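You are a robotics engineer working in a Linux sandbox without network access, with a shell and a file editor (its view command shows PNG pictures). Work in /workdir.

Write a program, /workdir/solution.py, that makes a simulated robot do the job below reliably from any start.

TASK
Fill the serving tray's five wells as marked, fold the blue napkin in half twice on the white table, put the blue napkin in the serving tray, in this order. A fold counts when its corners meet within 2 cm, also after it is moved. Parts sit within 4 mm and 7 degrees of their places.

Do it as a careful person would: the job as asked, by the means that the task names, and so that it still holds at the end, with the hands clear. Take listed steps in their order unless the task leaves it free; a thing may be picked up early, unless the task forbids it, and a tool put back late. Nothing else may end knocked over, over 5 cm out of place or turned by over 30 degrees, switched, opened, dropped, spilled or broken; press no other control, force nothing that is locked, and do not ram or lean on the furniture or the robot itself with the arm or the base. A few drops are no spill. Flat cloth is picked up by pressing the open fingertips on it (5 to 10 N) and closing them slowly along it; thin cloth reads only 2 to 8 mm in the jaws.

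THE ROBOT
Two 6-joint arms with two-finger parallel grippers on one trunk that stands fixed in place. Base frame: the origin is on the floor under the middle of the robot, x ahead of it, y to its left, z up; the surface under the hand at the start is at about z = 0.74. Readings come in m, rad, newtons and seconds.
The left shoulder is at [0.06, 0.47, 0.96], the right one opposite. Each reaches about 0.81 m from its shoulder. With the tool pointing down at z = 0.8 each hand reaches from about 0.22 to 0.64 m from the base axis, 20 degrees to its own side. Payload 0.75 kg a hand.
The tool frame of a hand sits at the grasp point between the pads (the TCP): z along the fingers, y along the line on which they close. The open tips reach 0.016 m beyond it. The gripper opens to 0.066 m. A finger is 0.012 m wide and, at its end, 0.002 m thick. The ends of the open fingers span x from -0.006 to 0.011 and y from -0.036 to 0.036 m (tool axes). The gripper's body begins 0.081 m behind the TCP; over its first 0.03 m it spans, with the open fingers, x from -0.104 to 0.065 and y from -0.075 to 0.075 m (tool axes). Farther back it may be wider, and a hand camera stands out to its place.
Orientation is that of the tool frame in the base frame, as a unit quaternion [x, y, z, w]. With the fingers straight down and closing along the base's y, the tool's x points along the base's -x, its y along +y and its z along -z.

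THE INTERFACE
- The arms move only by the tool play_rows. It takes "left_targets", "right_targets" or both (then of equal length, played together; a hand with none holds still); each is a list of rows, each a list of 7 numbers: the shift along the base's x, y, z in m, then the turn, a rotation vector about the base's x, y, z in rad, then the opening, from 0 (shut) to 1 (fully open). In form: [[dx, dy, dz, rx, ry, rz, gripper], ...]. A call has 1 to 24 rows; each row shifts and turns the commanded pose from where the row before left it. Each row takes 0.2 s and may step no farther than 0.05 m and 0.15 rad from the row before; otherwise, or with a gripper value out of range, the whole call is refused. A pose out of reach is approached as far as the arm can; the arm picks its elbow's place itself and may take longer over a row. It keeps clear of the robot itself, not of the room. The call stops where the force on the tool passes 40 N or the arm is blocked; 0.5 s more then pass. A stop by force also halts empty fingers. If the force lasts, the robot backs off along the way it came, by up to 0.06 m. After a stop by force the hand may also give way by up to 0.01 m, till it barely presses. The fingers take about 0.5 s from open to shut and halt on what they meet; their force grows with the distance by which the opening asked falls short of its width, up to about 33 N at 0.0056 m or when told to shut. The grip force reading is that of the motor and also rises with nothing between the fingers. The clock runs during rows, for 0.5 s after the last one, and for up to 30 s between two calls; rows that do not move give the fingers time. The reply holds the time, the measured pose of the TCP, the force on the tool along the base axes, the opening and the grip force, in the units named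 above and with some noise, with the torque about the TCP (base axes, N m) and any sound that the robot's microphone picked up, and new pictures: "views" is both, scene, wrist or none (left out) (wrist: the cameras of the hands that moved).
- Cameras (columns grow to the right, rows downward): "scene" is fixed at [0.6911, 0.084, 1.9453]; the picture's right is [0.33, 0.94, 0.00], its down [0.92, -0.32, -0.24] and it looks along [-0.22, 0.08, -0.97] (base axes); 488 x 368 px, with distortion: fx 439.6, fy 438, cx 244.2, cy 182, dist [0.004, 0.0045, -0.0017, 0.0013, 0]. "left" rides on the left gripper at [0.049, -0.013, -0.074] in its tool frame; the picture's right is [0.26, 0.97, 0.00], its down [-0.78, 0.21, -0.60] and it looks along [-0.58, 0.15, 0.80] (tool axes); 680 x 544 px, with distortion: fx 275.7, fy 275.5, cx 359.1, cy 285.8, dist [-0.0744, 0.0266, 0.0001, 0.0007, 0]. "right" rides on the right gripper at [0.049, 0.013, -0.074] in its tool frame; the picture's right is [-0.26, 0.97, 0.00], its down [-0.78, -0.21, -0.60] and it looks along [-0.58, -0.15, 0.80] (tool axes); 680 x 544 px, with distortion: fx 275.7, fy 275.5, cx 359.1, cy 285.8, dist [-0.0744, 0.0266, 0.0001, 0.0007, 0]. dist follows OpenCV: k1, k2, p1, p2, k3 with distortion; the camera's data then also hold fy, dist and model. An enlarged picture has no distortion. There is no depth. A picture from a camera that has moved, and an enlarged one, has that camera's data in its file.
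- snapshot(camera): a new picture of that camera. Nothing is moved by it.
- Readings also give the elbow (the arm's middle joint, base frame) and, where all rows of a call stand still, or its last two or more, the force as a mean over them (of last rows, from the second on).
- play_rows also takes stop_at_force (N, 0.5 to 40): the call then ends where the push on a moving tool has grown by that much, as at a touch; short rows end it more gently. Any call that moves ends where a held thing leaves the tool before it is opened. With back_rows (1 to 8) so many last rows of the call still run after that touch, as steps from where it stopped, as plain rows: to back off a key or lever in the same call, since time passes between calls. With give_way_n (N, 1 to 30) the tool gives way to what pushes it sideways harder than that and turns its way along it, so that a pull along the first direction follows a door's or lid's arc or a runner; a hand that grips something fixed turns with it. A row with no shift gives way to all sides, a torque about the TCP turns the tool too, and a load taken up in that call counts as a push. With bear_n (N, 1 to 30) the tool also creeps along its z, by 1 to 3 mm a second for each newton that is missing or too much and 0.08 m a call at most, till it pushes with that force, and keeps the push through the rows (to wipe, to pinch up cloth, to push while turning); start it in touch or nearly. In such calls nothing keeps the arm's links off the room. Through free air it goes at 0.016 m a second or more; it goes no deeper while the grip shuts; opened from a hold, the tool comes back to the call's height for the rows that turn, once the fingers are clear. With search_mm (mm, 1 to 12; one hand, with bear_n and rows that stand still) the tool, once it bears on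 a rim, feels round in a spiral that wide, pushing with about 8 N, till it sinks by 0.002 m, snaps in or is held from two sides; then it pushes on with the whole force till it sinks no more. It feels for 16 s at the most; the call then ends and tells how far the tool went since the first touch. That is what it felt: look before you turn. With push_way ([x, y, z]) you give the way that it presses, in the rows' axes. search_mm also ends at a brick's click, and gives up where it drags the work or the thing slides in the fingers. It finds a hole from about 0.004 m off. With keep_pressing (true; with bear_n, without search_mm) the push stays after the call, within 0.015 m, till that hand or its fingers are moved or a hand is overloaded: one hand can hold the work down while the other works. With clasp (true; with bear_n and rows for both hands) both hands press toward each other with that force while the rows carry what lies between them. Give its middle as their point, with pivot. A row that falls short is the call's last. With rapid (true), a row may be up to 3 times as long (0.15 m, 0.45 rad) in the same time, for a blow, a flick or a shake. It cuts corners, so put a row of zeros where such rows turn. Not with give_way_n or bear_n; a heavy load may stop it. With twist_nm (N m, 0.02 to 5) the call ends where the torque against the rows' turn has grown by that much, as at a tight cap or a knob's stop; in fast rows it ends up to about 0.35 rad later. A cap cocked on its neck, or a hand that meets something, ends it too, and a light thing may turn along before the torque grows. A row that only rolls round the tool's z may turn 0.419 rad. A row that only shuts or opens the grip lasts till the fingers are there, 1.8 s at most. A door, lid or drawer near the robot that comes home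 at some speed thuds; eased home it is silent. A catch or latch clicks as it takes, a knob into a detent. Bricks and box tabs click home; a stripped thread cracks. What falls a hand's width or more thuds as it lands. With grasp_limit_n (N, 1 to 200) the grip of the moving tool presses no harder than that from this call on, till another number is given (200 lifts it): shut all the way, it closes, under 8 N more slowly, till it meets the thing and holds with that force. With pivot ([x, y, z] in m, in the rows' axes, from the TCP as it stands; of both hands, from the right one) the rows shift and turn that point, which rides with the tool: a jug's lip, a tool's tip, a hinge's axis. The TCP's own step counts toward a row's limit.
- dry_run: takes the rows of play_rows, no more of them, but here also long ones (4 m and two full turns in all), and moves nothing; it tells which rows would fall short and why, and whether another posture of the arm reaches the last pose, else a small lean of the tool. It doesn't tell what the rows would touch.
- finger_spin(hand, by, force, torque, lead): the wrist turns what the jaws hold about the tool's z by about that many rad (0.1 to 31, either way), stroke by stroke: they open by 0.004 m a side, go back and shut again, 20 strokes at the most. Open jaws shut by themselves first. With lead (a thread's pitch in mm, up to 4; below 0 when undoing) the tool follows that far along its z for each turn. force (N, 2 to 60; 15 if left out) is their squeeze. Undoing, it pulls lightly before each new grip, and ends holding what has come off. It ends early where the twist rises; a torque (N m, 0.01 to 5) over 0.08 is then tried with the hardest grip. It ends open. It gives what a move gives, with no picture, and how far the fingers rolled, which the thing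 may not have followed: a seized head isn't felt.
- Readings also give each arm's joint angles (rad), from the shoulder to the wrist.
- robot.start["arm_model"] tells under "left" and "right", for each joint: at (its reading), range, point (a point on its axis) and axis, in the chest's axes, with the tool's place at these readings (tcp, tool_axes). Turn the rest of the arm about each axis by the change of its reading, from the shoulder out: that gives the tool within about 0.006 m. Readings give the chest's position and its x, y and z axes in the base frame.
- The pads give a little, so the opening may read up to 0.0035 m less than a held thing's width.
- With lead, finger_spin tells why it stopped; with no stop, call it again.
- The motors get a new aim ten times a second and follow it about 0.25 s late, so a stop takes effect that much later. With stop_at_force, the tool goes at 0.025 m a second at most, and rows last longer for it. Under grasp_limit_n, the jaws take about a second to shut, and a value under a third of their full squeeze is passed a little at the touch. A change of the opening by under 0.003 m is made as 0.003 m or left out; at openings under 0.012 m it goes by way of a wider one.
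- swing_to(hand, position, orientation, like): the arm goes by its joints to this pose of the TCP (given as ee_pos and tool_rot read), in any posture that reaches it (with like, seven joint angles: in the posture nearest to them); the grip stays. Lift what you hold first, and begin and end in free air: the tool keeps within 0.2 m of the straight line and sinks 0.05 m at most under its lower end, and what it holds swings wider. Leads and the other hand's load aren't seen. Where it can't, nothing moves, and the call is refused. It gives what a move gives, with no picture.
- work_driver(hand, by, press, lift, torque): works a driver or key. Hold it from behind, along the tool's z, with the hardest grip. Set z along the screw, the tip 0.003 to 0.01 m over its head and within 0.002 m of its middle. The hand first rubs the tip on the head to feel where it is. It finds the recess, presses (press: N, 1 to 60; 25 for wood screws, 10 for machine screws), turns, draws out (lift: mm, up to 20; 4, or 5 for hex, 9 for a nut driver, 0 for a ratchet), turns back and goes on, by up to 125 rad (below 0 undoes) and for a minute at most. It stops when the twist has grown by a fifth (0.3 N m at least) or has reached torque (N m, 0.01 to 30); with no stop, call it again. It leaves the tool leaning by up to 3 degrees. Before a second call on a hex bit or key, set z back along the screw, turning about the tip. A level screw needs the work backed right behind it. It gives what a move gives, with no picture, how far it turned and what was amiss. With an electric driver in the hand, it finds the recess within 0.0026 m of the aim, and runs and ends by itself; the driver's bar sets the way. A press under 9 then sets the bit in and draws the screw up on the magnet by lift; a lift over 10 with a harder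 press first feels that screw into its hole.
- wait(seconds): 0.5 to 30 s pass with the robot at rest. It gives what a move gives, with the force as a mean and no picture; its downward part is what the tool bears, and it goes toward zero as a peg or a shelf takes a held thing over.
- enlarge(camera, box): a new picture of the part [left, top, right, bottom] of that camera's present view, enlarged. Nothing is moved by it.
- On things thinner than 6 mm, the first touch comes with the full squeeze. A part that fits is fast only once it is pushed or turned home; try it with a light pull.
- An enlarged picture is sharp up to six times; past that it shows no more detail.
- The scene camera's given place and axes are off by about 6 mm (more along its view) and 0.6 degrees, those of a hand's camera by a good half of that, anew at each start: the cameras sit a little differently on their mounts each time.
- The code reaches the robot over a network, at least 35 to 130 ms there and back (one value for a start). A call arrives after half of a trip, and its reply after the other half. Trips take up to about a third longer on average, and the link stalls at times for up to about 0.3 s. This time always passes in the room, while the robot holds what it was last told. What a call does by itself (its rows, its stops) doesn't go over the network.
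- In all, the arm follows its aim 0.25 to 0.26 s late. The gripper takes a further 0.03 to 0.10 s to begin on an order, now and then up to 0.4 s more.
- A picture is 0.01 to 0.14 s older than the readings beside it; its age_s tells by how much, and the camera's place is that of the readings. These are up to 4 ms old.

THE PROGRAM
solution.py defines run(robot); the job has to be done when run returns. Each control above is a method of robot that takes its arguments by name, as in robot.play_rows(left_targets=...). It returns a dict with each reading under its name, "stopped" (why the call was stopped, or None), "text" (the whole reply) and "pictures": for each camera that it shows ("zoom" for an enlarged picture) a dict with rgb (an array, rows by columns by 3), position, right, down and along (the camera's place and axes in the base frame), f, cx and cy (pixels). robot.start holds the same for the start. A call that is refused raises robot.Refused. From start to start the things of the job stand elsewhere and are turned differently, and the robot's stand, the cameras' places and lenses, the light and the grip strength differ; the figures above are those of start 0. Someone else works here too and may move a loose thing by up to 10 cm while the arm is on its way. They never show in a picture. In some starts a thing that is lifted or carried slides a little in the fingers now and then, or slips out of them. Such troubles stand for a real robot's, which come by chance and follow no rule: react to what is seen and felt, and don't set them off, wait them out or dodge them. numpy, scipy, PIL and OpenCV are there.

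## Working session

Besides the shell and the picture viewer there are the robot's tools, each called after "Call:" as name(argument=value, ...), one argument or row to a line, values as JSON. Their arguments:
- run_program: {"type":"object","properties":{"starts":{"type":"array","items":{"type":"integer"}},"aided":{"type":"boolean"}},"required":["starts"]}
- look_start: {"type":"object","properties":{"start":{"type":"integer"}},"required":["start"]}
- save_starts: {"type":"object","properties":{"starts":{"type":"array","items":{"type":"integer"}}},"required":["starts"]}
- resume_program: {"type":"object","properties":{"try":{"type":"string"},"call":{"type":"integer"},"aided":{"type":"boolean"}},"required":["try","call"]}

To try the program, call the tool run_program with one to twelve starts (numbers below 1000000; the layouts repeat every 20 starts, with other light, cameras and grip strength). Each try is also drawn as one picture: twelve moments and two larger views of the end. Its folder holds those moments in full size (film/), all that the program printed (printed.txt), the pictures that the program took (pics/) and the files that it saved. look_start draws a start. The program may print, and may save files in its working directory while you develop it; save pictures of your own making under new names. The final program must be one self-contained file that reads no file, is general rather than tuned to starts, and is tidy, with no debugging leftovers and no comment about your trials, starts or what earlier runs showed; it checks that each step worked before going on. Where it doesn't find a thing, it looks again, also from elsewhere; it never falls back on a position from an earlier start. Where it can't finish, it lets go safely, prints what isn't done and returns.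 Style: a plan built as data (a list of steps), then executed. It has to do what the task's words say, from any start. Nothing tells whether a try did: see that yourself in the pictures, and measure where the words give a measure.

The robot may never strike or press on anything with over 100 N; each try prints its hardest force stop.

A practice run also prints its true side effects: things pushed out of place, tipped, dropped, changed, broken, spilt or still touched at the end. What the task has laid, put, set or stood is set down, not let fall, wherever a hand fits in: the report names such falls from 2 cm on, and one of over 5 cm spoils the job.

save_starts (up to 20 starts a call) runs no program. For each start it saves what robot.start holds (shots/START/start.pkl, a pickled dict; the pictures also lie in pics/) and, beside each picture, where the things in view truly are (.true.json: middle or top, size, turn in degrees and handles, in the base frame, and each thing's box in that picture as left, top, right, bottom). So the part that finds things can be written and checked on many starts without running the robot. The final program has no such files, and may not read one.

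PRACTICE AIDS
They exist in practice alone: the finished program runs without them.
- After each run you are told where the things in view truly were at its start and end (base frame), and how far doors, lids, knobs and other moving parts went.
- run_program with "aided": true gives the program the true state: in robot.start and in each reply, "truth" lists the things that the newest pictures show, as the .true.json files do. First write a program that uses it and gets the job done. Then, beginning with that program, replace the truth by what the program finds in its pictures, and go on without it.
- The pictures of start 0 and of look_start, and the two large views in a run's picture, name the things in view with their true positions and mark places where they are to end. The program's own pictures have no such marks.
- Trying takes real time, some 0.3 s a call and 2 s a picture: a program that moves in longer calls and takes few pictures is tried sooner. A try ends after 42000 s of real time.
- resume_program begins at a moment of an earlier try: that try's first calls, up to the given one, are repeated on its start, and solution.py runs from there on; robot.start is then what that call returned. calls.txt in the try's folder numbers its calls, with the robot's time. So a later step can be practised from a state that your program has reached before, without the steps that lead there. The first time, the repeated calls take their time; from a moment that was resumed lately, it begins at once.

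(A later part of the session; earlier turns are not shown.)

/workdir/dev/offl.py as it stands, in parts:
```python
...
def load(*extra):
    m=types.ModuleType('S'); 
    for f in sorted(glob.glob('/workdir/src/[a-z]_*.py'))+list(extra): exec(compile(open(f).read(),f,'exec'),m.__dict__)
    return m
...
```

```bash
cd /workdir && cat dev/traym.py dev/fake.py dev/t20.py dev/util.py dev/offl.py dev/layouts.txt; sed -n 90,100p src/b_arm.py
```

```text
import sys; sys.path.insert(0,'/workdir/dev'); sys.path.insert(0,'/workdir/src')
from util import *
from a_geom import *
import fing
from tile import tile
FM,FD=pickle.load(open('dev/fing.pkl','rb'))
def mount(s,h):
    p,R=fing.NOM[h];d=FD[(s,h)];return pose(p+d[:3],R@turn(d[3:]))
def toolpose(r,h): return pose(r[h+'_ee_pos'],Rotation.from_quat(r[h+'_tool_rot']).as_matrix())
def hide(view,M,w):
    for sg in(-1,1):
        V=(FM+[0,w/2,0])*[1,sg,1]; A,B,C,D=V
        P=np.array([A+(D-A)*t for t in np.linspace(1.8,0,8)]+[B+(C-B)*t for t in np.linspace(0,1.3,8)])
        u=view.project(P,M); far=680 if u[0,0]>u[-1,0] else 0
        u=np.r_[u,[[u[-1,0],600],[far,600],[far,u[0,1]]]]
        cv2.fillPoly(view.hidden,[u.astype(np.int32)],1)
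    view.hidden=cv2.dilate(view.hidden,np.ones((5,5)))
STEP=dict(table=[0.5,0.75,0.9,0.5],well=[.45,.5,.5,0],lab=[[-.46,-.77,-.91,.4],[.09,-.54,-.36,.25],[-.64,-.76,-.15,.35],[-.69,-.91,-1.03,.45],[.6,.43,.3,0]])
P0=np.r_[[-.1126,-.0436,.0195,.0725,.1205],[.0272,.0242,.0208,.01545,.01545],.1285,.0877,.02225,.00765,.15,.165,.165,.024,.032,.149]
def tray_edges(P,eye):
    wx,wr=P[:5],P[5:10];wy,ly,lw,lh,hx,hy,hy2,rim,top,hx2=P[10:]
    E=Edges();tag=[]
    for i in range(5):
        E+=Edges.circle([wx[i],wy,0.032],wr[i],STEP['well'],20);tag+=[f'w{i}']*20
        c=np.array([[wx[i]-lw,ly-lh],[wx[i]+lw,ly-lh],[wx[i]+lw,ly+lh],[wx[i]-lw,ly+lh]]);c=np.c_[c,[0.032]*4]
        for k in range(4): n=(9,4)[k%2];E+=Edges.line(c[k],c[(k+1)%4],STEP['lab'][i],n);tag+=[f'l{i}']*n
    for a,b,z,n in (((-hx2,-hy2),(hx2,-hy2),rim,24),((hx2,-hy2),(hx2,.075),rim,20),((hx,.075),(hx,hy),top,10),((hx,hy),(-hx,hy),top,30),((-hx,hy),(-hx,.075),top,10),((-hx2,.075),(-hx2,-hy2),rim,20)):
        out=np.array([b[1]-a[1],a[0]-b[0]]); zz=0 if out@(eye[:2]-a)>0 else z
        E+=Edges.line([*a,zz],[*b,zz],STEP['table'],n);tag+=['t' if zz else 'b']*n
    return E,np.array(tag)
def draw(view,E,cam,r=3):
    im=np.clip((view.rgb/255.)**0.7*280,0,255).astype(np.uint8)[:,:,::-1].copy()
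    q,n,vis,fd=locate_edges(view,E,cam,r);u,_=E.in_picture(view,cam)
    for a,v,f in zip(u,vis,fd):
        if v: cv2.circle(im,(int(a[0]*16),int(a[1]*16)),20,(0,255,0) if f else (0,0,255),-1,cv2.LINE_AA,4)
    return im
def coarse(view,E,cam,pivot):
    for ang,st,sh,width in ((0.13,0.026,[0],6),(0.027,0.009,[-.008,0,.008],3)):
        r=np.arange(-ang,ang+1e-6,st);g=grid(sh,sh,sh,r,r,r)
        Rm=Rotation.from_rotvec(g[:,3:]).as_matrix();C=np.tile(np.eye(4),(len(g),1,1));C[:,:3,:3]=Rm@cam[:3,:3];C[:,:3,3]=pivot+g[:,:3]+Rm@(cam[:3,3]-pivot)
        Es=E[view.sees(view.project(E.points,cam),-20)];Es=Es[::max(1,len(Es.points)//150)]
        cam=C[best_cameras(view,Es,C,width)[0]]
    return cam
if __name__=='__main__':
    data=[];ims=[]
    for s in (9,5,0):
        st,log=pickle.load(open(f'runs/006_start{s}/log.pkl','rb'));t=truth(s)['serving tray']
        W=pose([*t['centre'][:2],0.74],turn(UP*np.radians(t['yaw'])))
        for r in [st]+log[2:]:
            v=View(r['pictures']['left']);M=mount(s,'left');hide(v,M,0.066)
            T=inverse(W)@toolpose(r,'left');cam0=T@M;E,tag=tray_edges(P0,cam0[:3,3])
            cam=coarse(v,E,cam0,T[:3,3]);E,tag=tray_edges(P0,cam[:3,3])
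            x,n,sh=fit_edges(v,lambda x:E,lambda x:nudged(cam,x),np.zeros(6),np.r_[[.02]*3,[.1]*3]);cam=nudged(cam,x)
            d=gap(W@T,W@cam@inverse(M));print(s,n,round(sh,2),(d[:3]*1000).round(1),np.degrees(d[3:]).round(1))
            data.append((s,r,v,cam,W,n,sh));ims.append(draw(v,E,cam))
    tile(ims[:3]+ims[15:21]+ims[30:33],'dev/t.png',4,480)
    pickle.dump([(s,{k:v for k,v in r.items()},cam,W,n,sh) for s,r,v,cam,W,n,sh in data],open('dev/trayfits.pkl','wb'))

    good=[d for d in data if d[5]>120]
    P=P0.copy();cams=[d[3] for d in good]
    for it in range(4):
        A=np.zeros((len(P),len(P)));bb=np.zeros(len(P));rs=[]
        for k,d in enumerate(good):
            v=d[2];eye=cams[k][:3,3];E,tag=tray_edges(P,eye)
            x,n,sh=fit_edges(v,lambda x:E,lambda x:nudged(cams[k],x),np.zeros(6),np.r_[[.02]*3,[.1]*3],(4,3));cam=cams[k]=nudged(cams[k],x)
            q,nn,vis,fd=locate_edges(v,E,cam,3)
            f=lambda P,x:((v.project(tray_edges(P,eye)[0].points,nudged(cam,x))-q)*nn).sum(1)[fd]
            r=f(P,np.zeros(6));w=1/np.sqrt(1+(r/.7)**2)
            JP=np.stack([(f(P+e*1e-5,np.zeros(6))-r)*1e5 for e in np.eye(len(P))],1)*w[:,None];JX=np.stack([(f(P,e*1e-5)-r)*1e5 for e in np.eye(6)],1)*w[:,None]
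            Q=JP-JX@np.linalg.lstsq(JX,JP,rcond=None)[0];A+=Q.T@Q;bb+=Q.T@(r*w);rs.append(r)
        sg=np.full(len(P),0.003);sg[[14,15,18]]=1e-6;sg[[16,19]]=2e-5
        P=P-np.linalg.solve(A+np.diag(1/sg**2),bb+(P-P0)/sg**2);print(np.median(abs(np.concatenate(rs))),(P*1000).round(2))
    out=[]
    for d,cam in zip(good,cams):
        s,r=d[:2];W=d[4];M=mount(s,'left');g=gap(toolpose(r,'left'),W@cam@inverse(M));print(s,d[5],(g[:3]*1000).round(1),np.degrees(g[3:]).round(1),r['left_joint angles'])
        out.append((s,r,cam,W))
    pickle.dump((P,out),open('dev/trayfits.pkl','wb'))
"""kinematic stand-in for the robot: checks code paths, reach and clearances"""
import sys, numpy as np, offl, util, cv2
class Fake:
    class Refused(Exception): pass
    def __init__(s, S, n, zooms=()):
        s.S = S; s.start = offl.start(n); s.arms = {h: S.Arm(h, s.start) for h in S.HANDS}; s.cmd = {h: a.reading for h, a in s.arms.items()}; s.w = {h: 0.066 for h in S.HANDS}; s.t = 0; s.zooms = list(zooms); s.n = 0; s.wr = {h: 1 for h in S.HANDS}; s.q = {}
    def reply(s, pictures={}):
        r = dict(t=s.t, text="", stopped=None, pictures=pictures)
        for h, a in s.arms.items():
            q = s.q[h] = a.angles_for(s.cmd[h], s.wr[h]); r.update({h + "_ee_pos": s.cmd[h][:3, 3], h + "_tool_rot": s.S.Rotation.from_matrix(s.cmd[h][:3, :3]).as_quat(), h + "_joint angles": np.insert(q, 2, 0), h + "_width": max(s.w[h], 0.002), h + "_contact_force": [0, 0, 0], h + "_wrist_torque": [0, 0, 0]})
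        return r
    def play_rows(s, views=None, bear_n=None, **k):
        S = s.S; s.n += 1; warn = {}
        n = max(len(k.get(h + "_targets", [])) for h in S.HANDS); assert 1 <= n <= 24
        for i in range(n):
            for h, a in s.arms.items():
                if h + "_targets" not in k: continue
                row = np.array(k[h + "_targets"][i]); assert np.linalg.norm(row[:3]) <= 0.05 and np.linalg.norm(row[3:6]) <= 0.15
                s.cmd[h] = t = S.nudged(s.cmd[h], row[:6]); s.w[h] = row[6] * 0.066
                tips = S.apply(t, S.TIP + np.array([[0, -0.5, 0], [0, 0.5, 0]]) * s.w[h])
                if bear_n: s.cmd[h] = t = S.raised(t, max(-0.004, 0.741 - tips[:, 2].min()))
                p = S.apply(t, S.HAND_POINTS[:500]); s.wr[h] = min((1, -1), key=lambda x: abs(a.angles_for(t, x) - s.q.get(h, a.angles)).max()); q = a.angles_for(t, s.wr[h]); jump = abs(q - s.q.get(h, q)).max(); s.q[h] = q
                for name, bad in (("span", a.span(t) - S.LONGEST_SPAN), ("joints", max((a.limits[:, 0] + 0.08 - q).max(), (q - a.limits[:, 1] + 0.08).max())), ("plate", np.minimum(0.192 - p[:, 0], 0.84 - p[:, 2]).max()), ("table", 0.745 - p[:, 2].min()), ("jump", jump - 0.6), ("singular", 0.15 - abs(q[4]))):
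                    if bad > 0: warn[h, name] = max(warn.get((h, name), 0), round(bad, 3))
            c = S.clearance(s.cmd["left"], s.cmd["right"])
            if c < 0.045: warn["hands"] = min(warn.get("hands", 1), round(c, 3))
        s.t += 0.5 + 0.2 * n
        if warn: print("WARN call", s.n, warn)
        return s.reply({h: s.start["pictures"][h] for h in S.HANDS})
    def swing_to(s, hand, position, orientation, like):
        s.n += 1; s.t += 2; s.cmd[hand] = s.S.pose(position, s.S.Rotation.from_quat(orientation).as_matrix()); s.wr[hand] = np.sign(like[5]); return s.reply()
    def snapshot(s, camera): s.n += 1; return s.reply({camera: s.start["pictures"][camera]})
    def enlarge(s, camera, box):
        s.n += 1; z = s.zooms.pop(0) if len(s.zooms) > 1 else s.zooms[0]; z, shift = z if isinstance(z, tuple) else (z, (0, 0))
        p = util.loadpic(z)
        if len(shift) > 2:
            m = np.array([1, -1, 1]); p = {**p, "position": p["position"] * m, "right": -m * p["right"], "down": m * p["down"], "along": m * p["along"], "rgb": p["rgb"][:, ::-1].copy(), "cx": p["rgb"].shape[1] - 1 - p["cx"]}
        p["position"] = p["position"] + [*shift[:2], 0]; return s.reply({"zoom": p})
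import sys; sys.path.insert(0,'dev')
import numpy as np, offl, fake, util, glob
S=offl.load('dev/base.py','dev/scoop.py','dev/ear2.py','dev/optb.py','dev/e13.py')
S.Arm.take_bearings=lambda *a,**k: True; S.start_number=lambda:int(sys.argv[1]); S.held=lambda *a:True
z=sorted(glob.glob('runs/023_start2/pics/*zoom.png'))
f=fake.Fake(S,2,[z[0],(z[1],(0,-0.05)),(z[2],(0,0.0,1)),(z[3],(0,0.09,1))])
S.TRUTH['blue napkin']=util.truth(2)['blue napkin']
look=S.look
def look2(body,tag,*a):
    c=look(body,tag,*a); T=S.TRUTH['blue napkin']
    if tag=='fold1': T['own_corners']=[[.53,.074,.741],[.53,-.289,.741],[.53,-.298,.741],[.53,.066,.741]]
    if tag=='drawn': T['own_corners']=[[.53,.015,.9],[.51,-0.015,.741],[.51,-.025,.741],[.53,.005,.9]]
    return c
S.look=look2; S.trace=lambda b,r,p: print(f.n,round(r['t'],1),[(a.name,(1e3*S.rear_tip(a)).round(),np.degrees(a.angles).round()) for a in p])
S.say=lambda *a:None if a[0] in('AT','SPREAD') or 'NAPKIN' in a[0] else print(*a)
fe=S.find_ear; S.find_ear=lambda *a: fe(*a)[:2]+(1,)
S.trial(f)
import json, pickle, numpy as np, cv2
np.set_printoptions(precision=4,suppress=True,linewidth=200)
def loadpic(path):
    path=path[:-4] if path.endswith('.png') else path
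    p=json.load(open(path+'.json'))
    for k in ('position','right','down','along','dist'):
        if k in p: p[k]=np.array(p[k],float)
    p['rgb']=cv2.imread(path+'.png')[:,:,::-1].copy()
    return p
def start(s): return pickle.load(open(f'/workdir/shots/{s}/start.pkl','rb'))
def truth(s):
    T={}
    for t in json.load(open(f'/workdir/shots/{s}/pics/000_scene.true.json'))['things']: T.setdefault(t['name'],t)
    return T
def proj(p,X):
    X=np.asarray(X,float); d=X-p['position']
    z=d@p['along']; x=d@p['right']/z; y=d@p['down']/z
    if 'dist' in p:
        k1,k2,p1,p2,k3=p['dist']; r=x*x+y*y; g=1+r*(k1+r*(k2+r*k3))
        x,y=x*g+2*p1*x*y+p2*(r+2*x*x), y*g+p1*(r+2*y*y)+2*p2*x*y
    return np.stack([p['f']*x+p['cx'],p.get('fy',p['f'])*y+p['cy']],-1)
def ortho(p,c,yaw,z,xr,yr,res):
    a=np.radians(yaw); u=np.arange(xr[0],xr[1],res); v=np.arange(yr[1],yr[0],-res)
    U,V=np.meshgrid(u,v)
    X=np.stack([c[0]+U*np.cos(a)-V*np.sin(a),c[1]+U*np.sin(a)+V*np.cos(a),U*0+z],-1)
    m=proj(p,X).astype(np.float32)
    return cv2.remap(p['rgb'],m[...,0],m[...,1],cv2.INTER_CUBIC)
def scatter(x,y,c=None,title='',w=320,h=300):
    im=np.full((h,w,3),255,np.uint8);x=np.array(x);y=np.array(y)
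    fx=lambda v:int(30+(v-x.min())/(np.ptp(x)+1e-12)*(w-40));fy=lambda v:int(h-25-(v-y.min())/(np.ptp(y)+1e-12)*(h-50))
    cv2.line(im,(fx(0),0),(fx(0),h),(200,200,200));cv2.line(im,(0,fy(0)),(w,fy(0)),(200,200,200))
    pal=[(255,0,0),(0,0,255),(0,160,0),(200,0,200),(0,160,200),(100,100,100),(0,0,0)]
    for i in range(len(x)): cv2.circle(im,(fx(x[i]),fy(y[i])),2,pal[int(c[i])%7] if c is not None else pal[0],-1)
    cv2.putText(im,f'{title} y[{y.min():.3g},{y.max():.3g}]',(2,12),0,0.42,(0,0,0));cv2.putText(im,f'x[{x.min():.3g},{x.max():.3g}]',(2,h-5),0,0.42,(0,0,0))
    return im
"""offline harness: loads src + extras, builds arms from a saved start"""
import sys, glob, types, pickle
sys.path.insert(0,'/workdir/dev')
def load(*extra):
    m=types.ModuleType('S'); 
    for f in sorted(glob.glob('/workdir/src/[a-z]_*.py'))+list(extra): exec(compile(open(f).read(),f,'exec'),m.__dict__)
    return m
def start(s): return pickle.load(open(f'/workdir/shots/{s}/start.pkl','rb'))
== 0 [0.342, 0.2883, 0.9901] [0.3507, 0.0002, 0.9515] [0.6911 0.084  1.9453] [-0.0001, -0.0001, 0.9601]
   serving tray [0.568, 0.34, 0.756] [0.3, 0.33, 0.032] 86.0
   juice glass [0.585, 0.424, 0.786] [0.056, 0.055, 0.08] 86.0
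   green dip pot [0.676, 0.372, 0.769] [0.05, 0.049, 0.046] 86.0
   yellow butter pot [0.668, 0.272, 0.767] [0.043, 0.042, 0.042] 86.0
   white salt shaker [0.571, 0.245, 0.773] [0.027, 0.027, 0.055] 86.0
   black pepper shaker [0.578, 0.329, 0.773] [0.027, 0.027, 0.055] 86.0
   blue napkin [[0.261, 0.169], [0.259, -0.194], [0.62, -0.203], [0.622, 0.161]]
   white table [0.52, 0.13, 0.74] [0.9, 0.61] -90.0
   serving tray [0.61, 0.337, 0.746] [0.282, 0.23] 86.0
== 1 [0.3359, 0.3741, 1.0646] [0.3499, 0.0191, 0.9498] [ 0.3015 -0.1402  1.9244] [0.0001, 0.0001, 0.9601]
   serving tray [0.503, 0.396, 0.756] [0.3, 0.33, 0.032] -98.0
   juice glass [0.481, 0.313, 0.786] [0.056, 0.055, 0.08] -98.0
   green dip pot [0.393, 0.371, 0.769] [0.05, 0.049, 0.046] -98.0
   yellow butter pot [0.407, 0.47, 0.767] [0.043, 0.042, 0.042] -98.0
   white salt shaker [0.506, 0.492, 0.773] [0.027, 0.027, 0.055] -98.0
   black pepper shaker [0.494, 0.407, 0.773] [0.027, 0.027, 0.055] -98.0
   blue napkin [[0.329, 0.131], [0.28, -0.227], [0.633, -0.286], [0.685, 0.074]]
   white table [0.52, 0.13, 0.74] [0.9, 0.61] -90.0
   serving tray [0.462, 0.402, 0.746] [0.282, 0.23] -98.0
== 2 [0.3782, 0.4308, 1.0434] [0.286, 0.0175, 0.9517] [0.5134 0.2635 1.963 ] [0.0001, 0.0001, 0.9598]
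   serving tray [0.565, 0.343, 0.756] [0.3, 0.33, 0.032] -88.0
   juice glass [0.557, 0.258, 0.786] [0.056, 0.055, 0.08] -88.0
   green dip pot [0.461, 0.3, 0.769] [0.05, 0.049, 0.046] -88.0
   yellow butter pot [0.458, 0.4, 0.767] [0.043, 0.042, 0.042] -88.0
   white salt shaker [0.552, 0.438, 0.773] [0.027, 0.027, 0.055] -88.0
   black pepper shaker [0.554, 0.353, 0.773] [0.027, 0.027, 0.055] -88.0
   blue napkin [[0.27, 0.125], [0.247, -0.237], [0.606, -0.266], [0.628, 0.096]]
   white table [0.52, 0.13, 0.74] [0.9, 0.61] -90.0
   serving tray [0.523, 0.342, 0.746] [0.282, 0.23] -88.0
== 3 [0.3305, 0.3938, 1.0613] [0.3504, 0.0209, 0.9506] [0.6681 0.3598 1.9353] [-0.0002, 0.0001, 0.96]
   serving tray [0.558, 0.372, 0.756] [0.3, 0.33, 0.032] -77.0
   juice glass [0.567, 0.287, 0.786] [0.056, 0.055, 0.08] -77.0
   green dip pot [0.464, 0.31, 0.769] [0.05, 0.049, 0.046] -77.0
   yellow butter pot [0.442, 0.408, 0.767] [0.043, 0.042, 0.042] -77.0
   white salt shaker [0.527, 0.463, 0.773] [0.027, 0.027, 0.055] -77.0
   black pepper shaker [0.546, 0.38, 0.773] [0.027, 0.027, 0.055] -77.0
   blue napkin [[0.311, 0.169], [0.309, -0.194], [0.67, -0.203], [0.672, 0.161]]
   white table [0.57, 0.13, 0.74] [0.9, 0.61] -90.0
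   serving tray [0.517, 0.363, 0.746] [0.282, 0.23] -77.0
== 4 [0.3701, 0.4297, 1.0421] [0.2856, 0.0211, 0.9506] [0.6278 0.298  1.9524] [0.0, -0.0, 0.96]
   serving tray [0.465, 0.354, 0.756] [0.3, 0.33, 0.032] -94.0
   juice glass [0.45, 0.27, 0.786] [0.056, 0.055, 0.08] -94.0
   green dip pot [0.358, 0.321, 0.769] [0.05, 0.049, 0.046] -94.0
   yellow butter pot [0.364, 0.421, 0.767] [0.043, 0.042, 0.042] -94.0
   white salt shaker [0.461, 0.45, 0.773] [0.027, 0.027, 0.055] -94.0
   black pepper shaker [0.456, 0.365, 0.773] [0.027, 0.027, 0.055] -94.0
   blue napkin [[0.269, 0.152], [0.318, -0.206], [0.675, -0.165], [0.626, 0.194]]
   white table [0.57, 0.13, 0.74] [0.9, 0.61] -90.0
   serving tray [0.424, 0.357, 0.746] [0.282, 0.23] -94.0
== 5 [0.3494, 0.4601, 1.0271] [0.2874, -0.0085, 1.0427] [ 0.6568 -0.2424  1.8938] [-0.0002, -0.0001, 0.96]
   serving tray [0.476, 0.392, 0.756] [0.3, 0.33, 0.032] 81.0
   juice glass [0.499, 0.475, 0.786] [0.056, 0.055, 0.08] 81.0
   green dip pot [0.586, 0.416, 0.769] [0.05, 0.049, 0.046] 81.0
   yellow butter pot [0.57, 0.317, 0.767] [0.043, 0.042, 0.042] 81.0
   white salt shaker [0.471, 0.297, 0.773] [0.027, 0.027, 0.055] 81.0
   black pepper shaker [0.484, 0.381, 0.773] [0.027, 0.027, 0.055] 81.0
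   blue napkin [[0.296, 0.136], [0.293, -0.227], [0.653, -0.236], [0.656, 0.127]]
   white table [0.57, 0.13, 0.74] [0.9, 0.61] -90.0
   serving tray [0.517, 0.386, 0.746] [0.282, 0.23] 81.0
== 6 [0.3118, 0.4845, 1.0278] [0.3501, 0.0129, 0.9501] [0.2981 0.3618 1.9432] [0.0, 0.0001, 0.9601]
   serving tray [0.495, 0.377, 0.756] [0.3, 0.33, 0.032] -93.0
   juice glass [0.481, 0.293, 0.786] [0.056, 0.055, 0.08] -93.0
   green dip pot [0.388, 0.342, 0.769] [0.05, 0.049, 0.046] -93.0
   yellow butter pot [0.392, 0.442, 0.767] [0.043, 0.042, 0.042] -93.0
   white salt shaker [0.489, 0.472, 0.773] [0.027, 0.027, 0.055] -93.0
   black pepper shaker [0.485, 0.387, 0.773] [0.027, 0.027, 0.055] -93.0
   blue napkin [[0.271, 0.231], [0.298, -0.131], [0.656, -0.11], [0.628, 0.22]]
   white table [0.52, 0.18, 0.74] [0.9, 0.61] -90.0
   serving tray [0.453, 0.379, 0.746] [0.282, 0.23] -93.0
   red screw cap [0.28, -0.378, 0.757] [0.029, 0.029, 0.034] 0.0
== 7 [0.3109, 0.321, 1.0698] [0.3505, 0.0011, 0.9509] [ 0.7376 -0.1585  1.9061] [0.0, -0.0001, 0.96]
   serving tray [0.461, 0.385, 0.756] [0.3, 0.33, 0.032] 177.0
   juice glass [0.377, 0.399, 0.786] [0.056, 0.055, 0.08] 177.0
   green dip pot [0.427, 0.492, 0.769] [0.05, 0.049, 0.046] 177.0
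   yellow butter pot [0.526, 0.487, 0.767] [0.043, 0.042, 0.042] 177.0
   white salt shaker [0.557, 0.39, 0.773] [0.027, 0.027, 0.055] 177.0
   black pepper shaker [0.472, 0.394, 0.773] [0.027, 0.027, 0.055] 177.0
   blue napkin [[0.306, 0.119], [0.288, -0.244], [0.647, -0.268], [0.665, 0.094]]
   white table [0.57, 0.13, 0.74] [0.9, 0.61] -90.0
   serving tray [0.463, 0.426, 0.746] [0.282, 0.23] 177.0
== 8 [0.3156, 0.4193, 1.0563] [0.35, 0.0104, 0.9503] [0.5872 0.0518 1.9642] [-0.0002, 0.0001, 0.9599]
   serving tray [0.453, 0.354, 0.756] [0.3, 0.33, 0.032] -94.0
   juice glass [0.437, 0.27, 0.786] [0.056, 0.055, 0.08] -94.0
   green dip pot [0.346, 0.321, 0.769] [0.05, 0.049, 0.046] -94.0
   yellow butter pot [0.352, 0.421, 0.767] [0.043, 0.042, 0.042] -94.0
   white salt shaker [0.449, 0.45, 0.773] [0.027, 0.027, 0.055] -94.0
   black pepper shaker [0.444, 0.365, 0.773] [0.027, 0.027, 0.055] -94.0
   blue napkin [[0.265, 0.126], [0.219, -0.234], [0.575, -0.287], [0.621, 0.074]]
   white table [0.52, 0.08, 0.74] [0.9, 0.61] -90.0
   serving tray [0.412, 0.357, 0.746] [0.282, 0.23] -94.0
== 9 [0.4067, 0.4346, 0.9996] [0.2856, 0.0188, 0.9503] [0.1754 0.0447 1.9332] [-0.0002, 0.0, 0.96]
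   serving tray [0.446, 0.347, 0.756] [0.3, 0.33, 0.032] -91.0
   juice glass [0.434, 0.262, 0.786] [0.056, 0.055, 0.08] -91.0
   green dip pot [0.34, 0.309, 0.769] [0.05, 0.049, 0.046] -91.0
   yellow butter pot [0.342, 0.409, 0.767] [0.043, 0.042, 0.042] -91.0
   white salt shaker [0.438, 0.442, 0.773] [0.027, 0.027, 0.055] -91.0
   black pepper shaker [0.436, 0.357, 0.773] [0.027, 0.027, 0.055] -91.0
   blue napkin [[0.293, 0.095], [0.264, -0.267], [0.623, -0.302], [0.651, 0.06]]
   white table [0.52, 0.08, 0.74] [0.9, 0.61] -90.0
   serving tray [0.405, 0.348, 0.746] [0.282, 0.23] -91.0
== 10 [0.3641, 0.3921, 1.0829] [0.2862, -0.0341, 1.0395] [ 0.5682 -0.0052  1.9618] [0.0, -0.0002, 0.96]
   serving tray [0.608, 0.373, 0.756] [0.3, 0.33, 0.032] -12.0
   juice glass [0.69, 0.347, 0.786] [0.056, 0.055, 0.08] -12.0
   green dip pot [0.627, 0.263, 0.769] [0.05, 0.049, 0.046] -12.0
   yellow butter pot [0.529, 0.283, 0.767] [0.043, 0.042, 0.042] -12.0
   white salt shaker [0.513, 0.383, 0.773] [0.027, 0.027, 0.055] -12.0
   black pepper shaker [0.597, 0.366, 0.773] [0.027, 0.027, 0.055] -12.0
   blue napkin [[0.336, 0.132], [0.309, -0.229], [0.667, -0.263], [0.695, 0.099]]
   white table [0.57, 0.13, 0.74] [0.9, 0.61] -90.0
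   serving tray [0.6, 0.333, 0.746] [0.282, 0.23] -12.0
== 11 [0.3384, 0.3831, 0.9776] [0.2835, 0.0371, 0.9512] [0.558  0.5104 1.9151] [0.0001, -0.0002, 0.96]
   serving tray [0.527, 0.384, 0.756] [0.3, 0.33, 0.032] 85.0
   juice glass [0.544, 0.468, 0.786] [0.056, 0.055, 0.08] 85.0
   green dip pot [0.635, 0.415, 0.769] [0.05, 0.049, 0.046] 85.0
   yellow butter pot [0.627, 0.316, 0.767] [0.043, 0.042, 0.042] 85.0
   white salt shaker [0.529, 0.289, 0.773] [0.027, 0.027, 0.055] 85.0
   black pepper shaker [0.536, 0.373, 0.773] [0.027, 0.027, 0.055] 85.0
   blue napkin [[0.259, 0.158], [0.308, -0.202], [0.665, -0.159], [0.616, 0.201]]
   white table [0.52, 0.18, 0.74] [0.9, 0.61] -90.0
   serving tray [0.569, 0.381, 0.746] [0.282, 0.23] 85.0
== 12 [0.3798, 0.4669, 1.0677] [0.3504, 0.0192, 0.9503] [0.3365 0.0962 1.9654] [-0.0002, -0.0, 0.9601]
   serving tray [0.477, 0.351, 0.756] [0.3, 0.33, 0.032] -92.0
   juice glass [0.464, 0.266, 0.786] [0.056, 0.055, 0.08] -92.0
   green dip pot [0.37, 0.315, 0.769] [0.05, 0.049, 0.046] -92.0
   yellow butter pot [0.374, 0.415, 0.767] [0.043, 0.042, 0.042] -92.0
   white salt shaker [0.47, 0.446, 0.773] [0.027, 0.027, 0.055] -92.0
   black pepper shaker [0.467, 0.361, 0.773] [0.027, 0.027, 0.055] -92.0
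   blue napkin [[0.232, 0.016], [0.311, -0.338], [0.664, -0.266], [0.585, 0.088]]
   white table [0.52, 0.08, 0.74] [0.9, 0.61] -90.0
   serving tray [0.435, 0.353, 0.746] [0.282, 0.23] -92.0
== 13 [0.376, 0.4387, 0.9795] [0.2852, 0.0229, 0.9514] [ 0.4885 -0.04    1.9494] [0.0001, -0.0001, 0.9601]
   serving tray [0.611, 0.399, 0.756] [0.3, 0.33, 0.032] 2.0
   juice glass [0.696, 0.392, 0.786] [0.056, 0.055, 0.08] 2.0
   green dip pot [0.655, 0.296, 0.769] [0.05, 0.049, 0.046] 2.0
   yellow butter pot [0.555, 0.292, 0.767] [0.043, 0.042, 0.042] 2.0
   white salt shaker [0.516, 0.385, 0.773] [0.027, 0.027, 0.055] 2.0
   black pepper shaker [0.601, 0.388, 0.773] [0.027, 0.027, 0.055] 2.0
   blue napkin [[0.254, 0.178], [0.245, -0.185], [0.605, -0.201], [0.614, 0.162]]
   white table [0.52, 0.18, 0.74] [0.9, 0.61] -90.0
   serving tray [0.612, 0.357, 0.746] [0.282, 0.23] 2.0
== 14 [0.3571, 0.444, 1.0838] [0.3501, -0.0014, 0.9517] [ 0.3746 -0.1177  1.9401] [-0.0001, 0.0001, 0.96]
   serving tray [0.528, 0.38, 0.756] [0.3, 0.33, 0.032] -174.0
   juice glass [0.442, 0.38, 0.786] [0.056, 0.055, 0.08] -174.0
   green dip pot [0.476, 0.48, 0.769] [0.05, 0.049, 0.046] -174.0
   yellow butter pot [0.576, 0.491, 0.767] [0.043, 0.042, 0.042] -174.0
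   white salt shaker [0.621, 0.4, 0.773] [0.027, 0.027, 0.055] -174.0
   black pepper shaker [0.537, 0.391, 0.773] [0.027, 0.027, 0.055] -174.0
   blue napkin [[0.232, 0.123], [0.268, -0.239], [0.627, -0.209], [0.59, 0.152]]
   white table [0.52, 0.13, 0.74] [0.9, 0.61] -90.0
   serving tray [0.523, 0.421, 0.746] [0.282, 0.23] -174.0
== 15 [0.3644, 0.3788, 1.0688] [0.2873, -0.0065, 1.0334] [ 0.586  -0.1852  1.9212] [-0.0001, -0.0, 0.9599]
   serving tray [0.538, 0.354, 0.756] [0.3, 0.33, 0.032] 87.0
   juice glass [0.553, 0.438, 0.786] [0.056, 0.055, 0.08] 87.0
   green dip pot [0.645, 0.388, 0.769] [0.05, 0.049, 0.046] 87.0
   yellow butter pot [0.639, 0.288, 0.767] [0.043, 0.042, 0.042] 87.0
   white salt shaker [0.543, 0.258, 0.773] [0.027, 0.027, 0.055] 87.0
   black pepper shaker [0.547, 0.343, 0.773] [0.027, 0.027, 0.055] 87.0
   blue napkin [[0.311, 0.169], [0.309, -0.194], [0.67, -0.203], [0.672, 0.161]]
   white table [0.57, 0.13, 0.74] [0.9, 0.61] -90.0
   serving tray [0.579, 0.351, 0.746] [0.282, 0.23] 87.0
== 16 [0.3742, 0.4656, 1.0813] [0.2853, 0.0247, 0.9815] [0.6329 0.0483 1.9547] [0.0001, -0.0, 0.96]
   serving tray [0.528, 0.376, 0.756] [0.3, 0.33, 0.032] -81.0
   juice glass [0.53, 0.291, 0.786] [0.056, 0.055, 0.08] -81.0
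   green dip pot [0.43, 0.321, 0.769] [0.05, 0.049, 0.046] -81.0
   yellow butter pot [0.415, 0.42, 0.767] [0.043, 0.042, 0.042] -81.0
   white salt shaker [0.504, 0.469, 0.773] [0.027, 0.027, 0.055] -81.0
   black pepper shaker [0.516, 0.385, 0.773] [0.027, 0.027, 0.055] -81.0
   blue napkin [[0.287, 0.13], [0.25, -0.231], [0.607, -0.275], [0.644, 0.086]]
   white table [0.52, 0.13, 0.74] [0.9, 0.61] -90.0
   serving tray [0.487, 0.37, 0.746] [0.282, 0.23] -81.0
== 17 [0.4112, 0.3631, 1.0729] [0.3502, 0.0142, 0.9509] [ 0.6087 -0.0817  1.9458] [0.0, 0.0, 0.9599]
   serving tray [0.561, 0.351, 0.756] [0.3, 0.33, 0.032] 78.0
   juice glass [0.588, 0.432, 0.786] [0.056, 0.055, 0.08] 78.0
   green dip pot [0.672, 0.369, 0.769] [0.05, 0.049, 0.046] 78.0
   yellow butter pot [0.652, 0.271, 0.767] [0.043, 0.042, 0.042] 78.0
   white salt shaker [0.552, 0.256, 0.773] [0.027, 0.027, 0.055] 78.0
   black pepper shaker [0.569, 0.339, 0.773] [0.027, 0.027, 0.055] 78.0
   blue napkin [[0.311, 0.169], [0.309, -0.194], [0.67, -0.203], [0.672, 0.161]]
   white table [0.57, 0.13, 0.74] [0.9, 0.61] -90.0
   serving tray [0.602, 0.343, 0.746] [0.282, 0.23] 78.0
== 18 [0.3973, 0.4342, 1.026] [0.3508, -0.0111, 0.9944] [ 0.7159 -0.0902  1.9287] [-0.0001, 0.0002, 0.9599]
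   serving tray [0.462, 0.382, 0.756] [0.3, 0.33, 0.032] -13.0
   juice glass [0.543, 0.354, 0.786] [0.056, 0.055, 0.08] -13.0
   green dip pot [0.478, 0.271, 0.769] [0.05, 0.049, 0.046] -13.0
   yellow butter pot [0.381, 0.293, 0.767] [0.043, 0.042, 0.042] -13.0
   white salt shaker [0.367, 0.393, 0.773] [0.027, 0.027, 0.055] -13.0
   black pepper shaker [0.45, 0.374, 0.773] [0.027, 0.027, 0.055] -13.0
   blue napkin [[0.293, 0.093], [0.32, -0.269], [0.679, -0.249], [0.652, 0.113]]
   white table [0.57, 0.13, 0.74] [0.9, 0.61] -90.0
   serving tray [0.453, 0.342, 0.746] [0.282, 0.23] -13.0
== 19 [0.4237, 0.3917, 1.0102] [0.3511, 0.0138, 0.951] [0.5872 0.0721 1.9679] [-0.0, 0.0, 0.9598]
   serving tray [0.567, 0.369, 0.756] [0.3, 0.33, 0.032] 71.0
   juice glass [0.604, 0.446, 0.786] [0.056, 0.055, 0.08] 71.0
   green dip pot [0.679, 0.372, 0.769] [0.05, 0.049, 0.046] 71.0
   yellow butter pot [0.646, 0.278, 0.767] [0.043, 0.042, 0.042] 71.0
   white salt shaker [0.545, 0.276, 0.773] [0.027, 0.027, 0.055] 71.0
   black pepper shaker [0.573, 0.356, 0.773] [0.027, 0.027, 0.055] 71.0
   blue napkin [[0.355, 0.141], [0.331, -0.221], [0.69, -0.252], [0.714, 0.11]]
   white table [0.57, 0.13, 0.74] [0.9, 0.61] -90.0
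   serving tray [0.606, 0.356, 0.746] [0.282, 0.23] 71.0
        """The joint angles that give this pose, with the elbow up and the wrist bent down (1), up (-1) or as it is."""
        reach = apply(tool, self.wrist) - self.shoulder
        rest_reach = self.joint_points[4] - self.shoulder
        swing = wrap(heading(reach) - heading(rest_reach)) * self.joint_axes[0, 2]
        angles = np.r_[self.rest_angles[0] + swing, 0.3, 1.6, 0.0, 1.2, 0.0]
        angles[5] = turn_vector(tool[:3, :3] @ self.kinematics(angles)[0][:3, :3].T) @ self.kinematics(angles)[1][3:, 5]
        for _ in range(14):
            reached, slopes = self.kinematics(angles)
            step = np.linalg.solve(slopes.T @ slopes + 1e-5 * np.eye(6), slopes.T @ gap(reached, tool))
            angles = angles + step / max(1.0, 2.5 * abs(step).max())
            if abs(step).max() < 1e-3:
```

```bash
cd /workdir && cat dev/tile.py dev/pic.py dev/sum.py dev/build.sh; ls runs/006_start9/pics | grep png | tr '\n' ' '; python3 - <<'E'
import json
for t in json.load(open('shots/9/pics/000_scene.true.json'))['things']: print(t)
E
```

```text
import sys, cv2, numpy as np, os
def tile(files,out,cols=3,w=640):
    ims=[]
    for f in files:
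        im=cv2.imread(f) if isinstance(f,str) else f
        s=w/im.shape[1]; im=cv2.resize(im,None,fx=s,fy=s,interpolation=cv2.INTER_AREA if s<1 else cv2.INTER_CUBIC)
        if isinstance(f,str): cv2.putText(im,os.path.basename(f)[:-4],(4,16),0,0.55,(0,255,255),1,cv2.LINE_AA)
        ims.append(im)
    h=max(i.shape[0] for i in ims)
    ims=[np.pad(i[:,:w],((0,h-i.shape[0]),(0,max(0,w-i.shape[1])),(0,0))) for i in ims]
    while len(ims)%cols: ims.append(np.zeros_like(ims[0]))
    cv2.imwrite(out,np.vstack([np.hstack(ims[i:i+cols]) for i in range(0,len(ims),cols)]))
if __name__=='__main__':
    tile(sys.argv[3:],'/workdir/dev/t.png',int(sys.argv[1]),int(sys.argv[2]))
"""usage: pic.py COLS WIDTH run:starts:kind:indices ...   e.g. 007:3,4:zoom:-1"""
import sys, glob, os, cv2; sys.path.insert(0,'/workdir/dev')
from tile import tile
if os.path.exists('/workdir/dev/t.png'): os.remove('/workdir/dev/t.png')
ims=[]
for a in sys.argv[3:]:
    run,starts,kinds,idx=a.split(':')
    for s in starts.split(','):
      for kind in kinds.split(','):
        d=glob.glob(f'/workdir/runs/{run}_start{s}*')
        d=[x for x in d if x.endswith(f'start{s}')] or d
        fs=sorted(glob.glob(d[0]+f'/pics/*_{kind}.png'))
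        for i in (range(len(fs)) if idx=='all' else map(int,idx.split(','))):
            if not -len(fs)<=i<len(fs): continue
            im=cv2.imread(fs[i]); im=cv2.LUT(im,((__import__('numpy').arange(256)/255)**0.8*255).astype('uint8')); cv2.putText(im,f's{s} {os.path.basename(fs[i])[:-4]}',(4,24),0,0.8*im.shape[1]/680,(0,255,255),2,cv2.LINE_AA); ims.append(im)
tile(ims,'/workdir/dev/t.png',int(sys.argv[1]),int(sys.argv[2]))
import sys,re,glob
run=sys.argv[1]; pat=sys.argv[2] if len(sys.argv)>2 else '.'; 
for d in sorted(glob.glob(f'/workdir/runs/{run}_start*'),key=lambda x:int(x.split('start')[-1])):
    s=d.split('start')[-1]
    if len(sys.argv)>3 and s not in sys.argv[3].split(','): continue
    print('==',s)
    for l in open(d+'/log.txt'):
        if re.search(pat,l):
            m=re.match(r'\s*NAPKIN (.*?) (\[\[.*\]\]) (\S+) (\S+) d03.*d13 (.*)',l)
            if m:
                c=eval(m.group(2)); print('  ',m.group(1).ljust(8),' '.join('%d,%d,%d'%(p[0],p[1],p[2]-740) for p in c),'| d',*m.group(5).split()[:2])
            else: print('  ',l.strip()[:230])
#!/bin/bash
cd /workdir; cat src/[a-y]_*.py src/z_dev.py "$@" > solution.py; python3 -m py_compile solution.py
000_left.png 000_right.png 000_scene.png 001_left.png 001_right.png 001_scene.png 002_scene.png 003_zoom.png 004_zoom.png 005_left.png 005_right.png 006_left.png 006_right.png 008_left.png 008_right.png 009_left.png 009_right.png 011_left.png 011_right.png 012_left.png 012_right.png 014_left.png 014_right.png 015_left.png 015_right.png 016_left.png 016_right.png 018_left.png 018_right.png 019_left.png 019_right.png 020_left.png 020_right.png 022_left.png 022_right.png 023_left.png 023_right.png {'name': 'serving tray', 'centre': [0.446, 0.347, 0.756], 'size': [0.3, 0.33, 0.032], 'yaw': -91.0, 'tilt':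 0, 'foot_top_z': [0.74, 0.772], 'box': [72, 103, 226, 257]}
{'name': 'juice glass', 'centre': [0.434, 0.262, 0.786], 'size': [0.056, 0.055, 0.08], 'yaw': -91.0, 'tilt': 0, 'foot_top_z': [0.746, 0.826], 'box': [168, 171, 194, 201]}
{'name': 'green dip pot', 'centre': [0.34, 0.309, 0.769], 'size': [0.05, 0.049, 0.046], 'yaw': -91.0, 'tilt': 0, 'foot_top_z': [0.746, 0.792], 'box': [141, 209, 165, 231]}
{'name': 'yellow butter pot', 'centre': [0.342, 0.409, 0.767], 'size': [0.043, 0.042, 0.042], 'yaw': -91.0, 'tilt': 0, 'foot_top_z': [0.746, 0.788], 'box': [104, 201, 124, 220]}
{'name': 'white salt shaker', 'centre': [0.438, 0.442, 0.773], 'size': [0.027, 0.027, 0.055], 'yaw': -91.0, 'tilt': 0, 'foot_top_z': [0.746, 0.801], 'box': [105, 163, 121, 179]}
{'name': 'black pepper shaker', 'centre': [0.436, 0.357, 0.773], 'size': [0.027, 0.027, 0.055], 'yaw': -91.0, 'tilt': 0, 'foot_top_z': [0.746, 0.801], 'box': [138, 171, 153, 187]}
{'name': 'blue napkin', 'centre': [0.462, -0.107, 0.74], 'corners': [[0.293, 0.095, 0.741], [0.264, -0.267, 0.741], [0.623, -0.302, 0.741], [0.651, 0.06, 0.741]], 'top_z': 0.742, 'own_corners': [[0.293, 0.095, 0.741], [0.264, -0.267, 0.741], [0.623, -0.302, 0.741], [0.651, 0.06, 0.741]], 'lies_open': 1.0, 'box': [245, 131, 418, 309]}
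{'name': 'white table', 'top': [0.52, 0.08, 0.74], 'size': [0.9, 0.61], 'yaw': -90.0}
{'name': 'serving tray', 'top': [0.405, 0.348, 0.746], 'size': [0.282, 0.23], 'yaw': -91.0}
```

```bash
cd /workdir && python3 dev/tile.py 2 680 runs/006_start9/pics/003_zoom.png runs/006_start9/pics/005_left.png runs/006_start9/pics/012_left.png runs/006_start5/pics/016_left.png
```

```text
[ WARN:0@0.049] global loadsave.cpp:275 findDecoder imread_('runs/006_start5/pics/016_left.png'): can't open/read file: check file path/integrity
Traceback (most recent call last):
  File "/workdir/dev/tile.py", line 14, in <module>
    tile(sys.argv[3:],'/workdir/dev/t.png',int(sys.argv[1]),int(sys.argv[2]))
    ~~~~^^^^^^^^^^^^^^^^^^^^^^^^^^^^^^^^^^^^^^^^^^^^^^^^^^^^^^^^^^^^^^^^^^^^^
  File "/workdir/dev/tile.py", line 6, in tile
    s=w/im.shape[1]; im=cv2.resize(im,None,fx=s,fy=s,interpolation=cv2.INTER_AREA if s<1 else cv2.INTER_CUBIC)
        ^^^^^^^^
AttributeError: 'NoneType' object has no attribute 'shape'
```

View /workdir/dev/t.png

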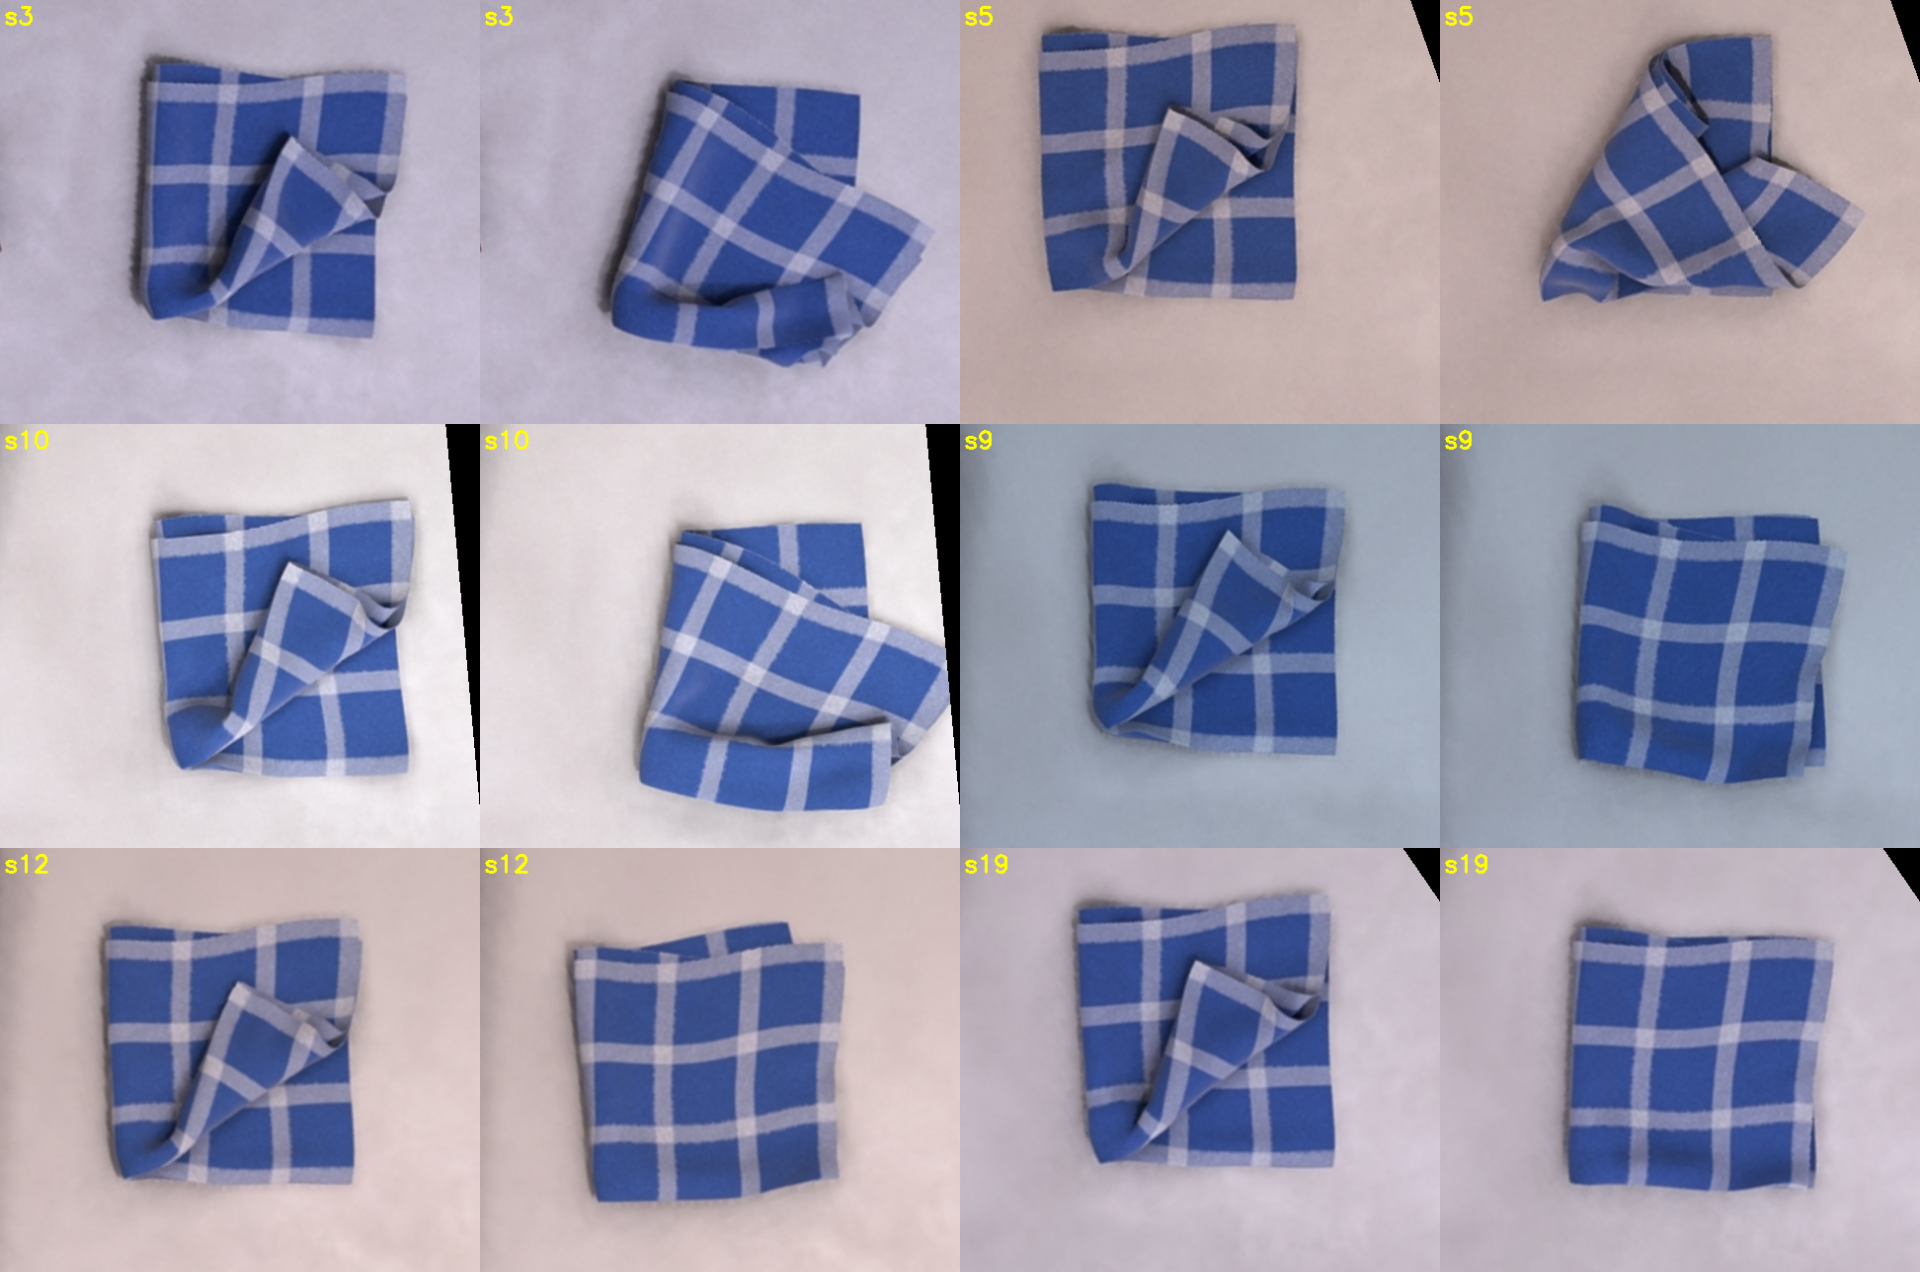

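```bash
cd /workdir && python3 dev/pic.py 2 680 006:9:zoom:0 006:9:left:2,6 006:5:left:9
```

```text
(no output)
```

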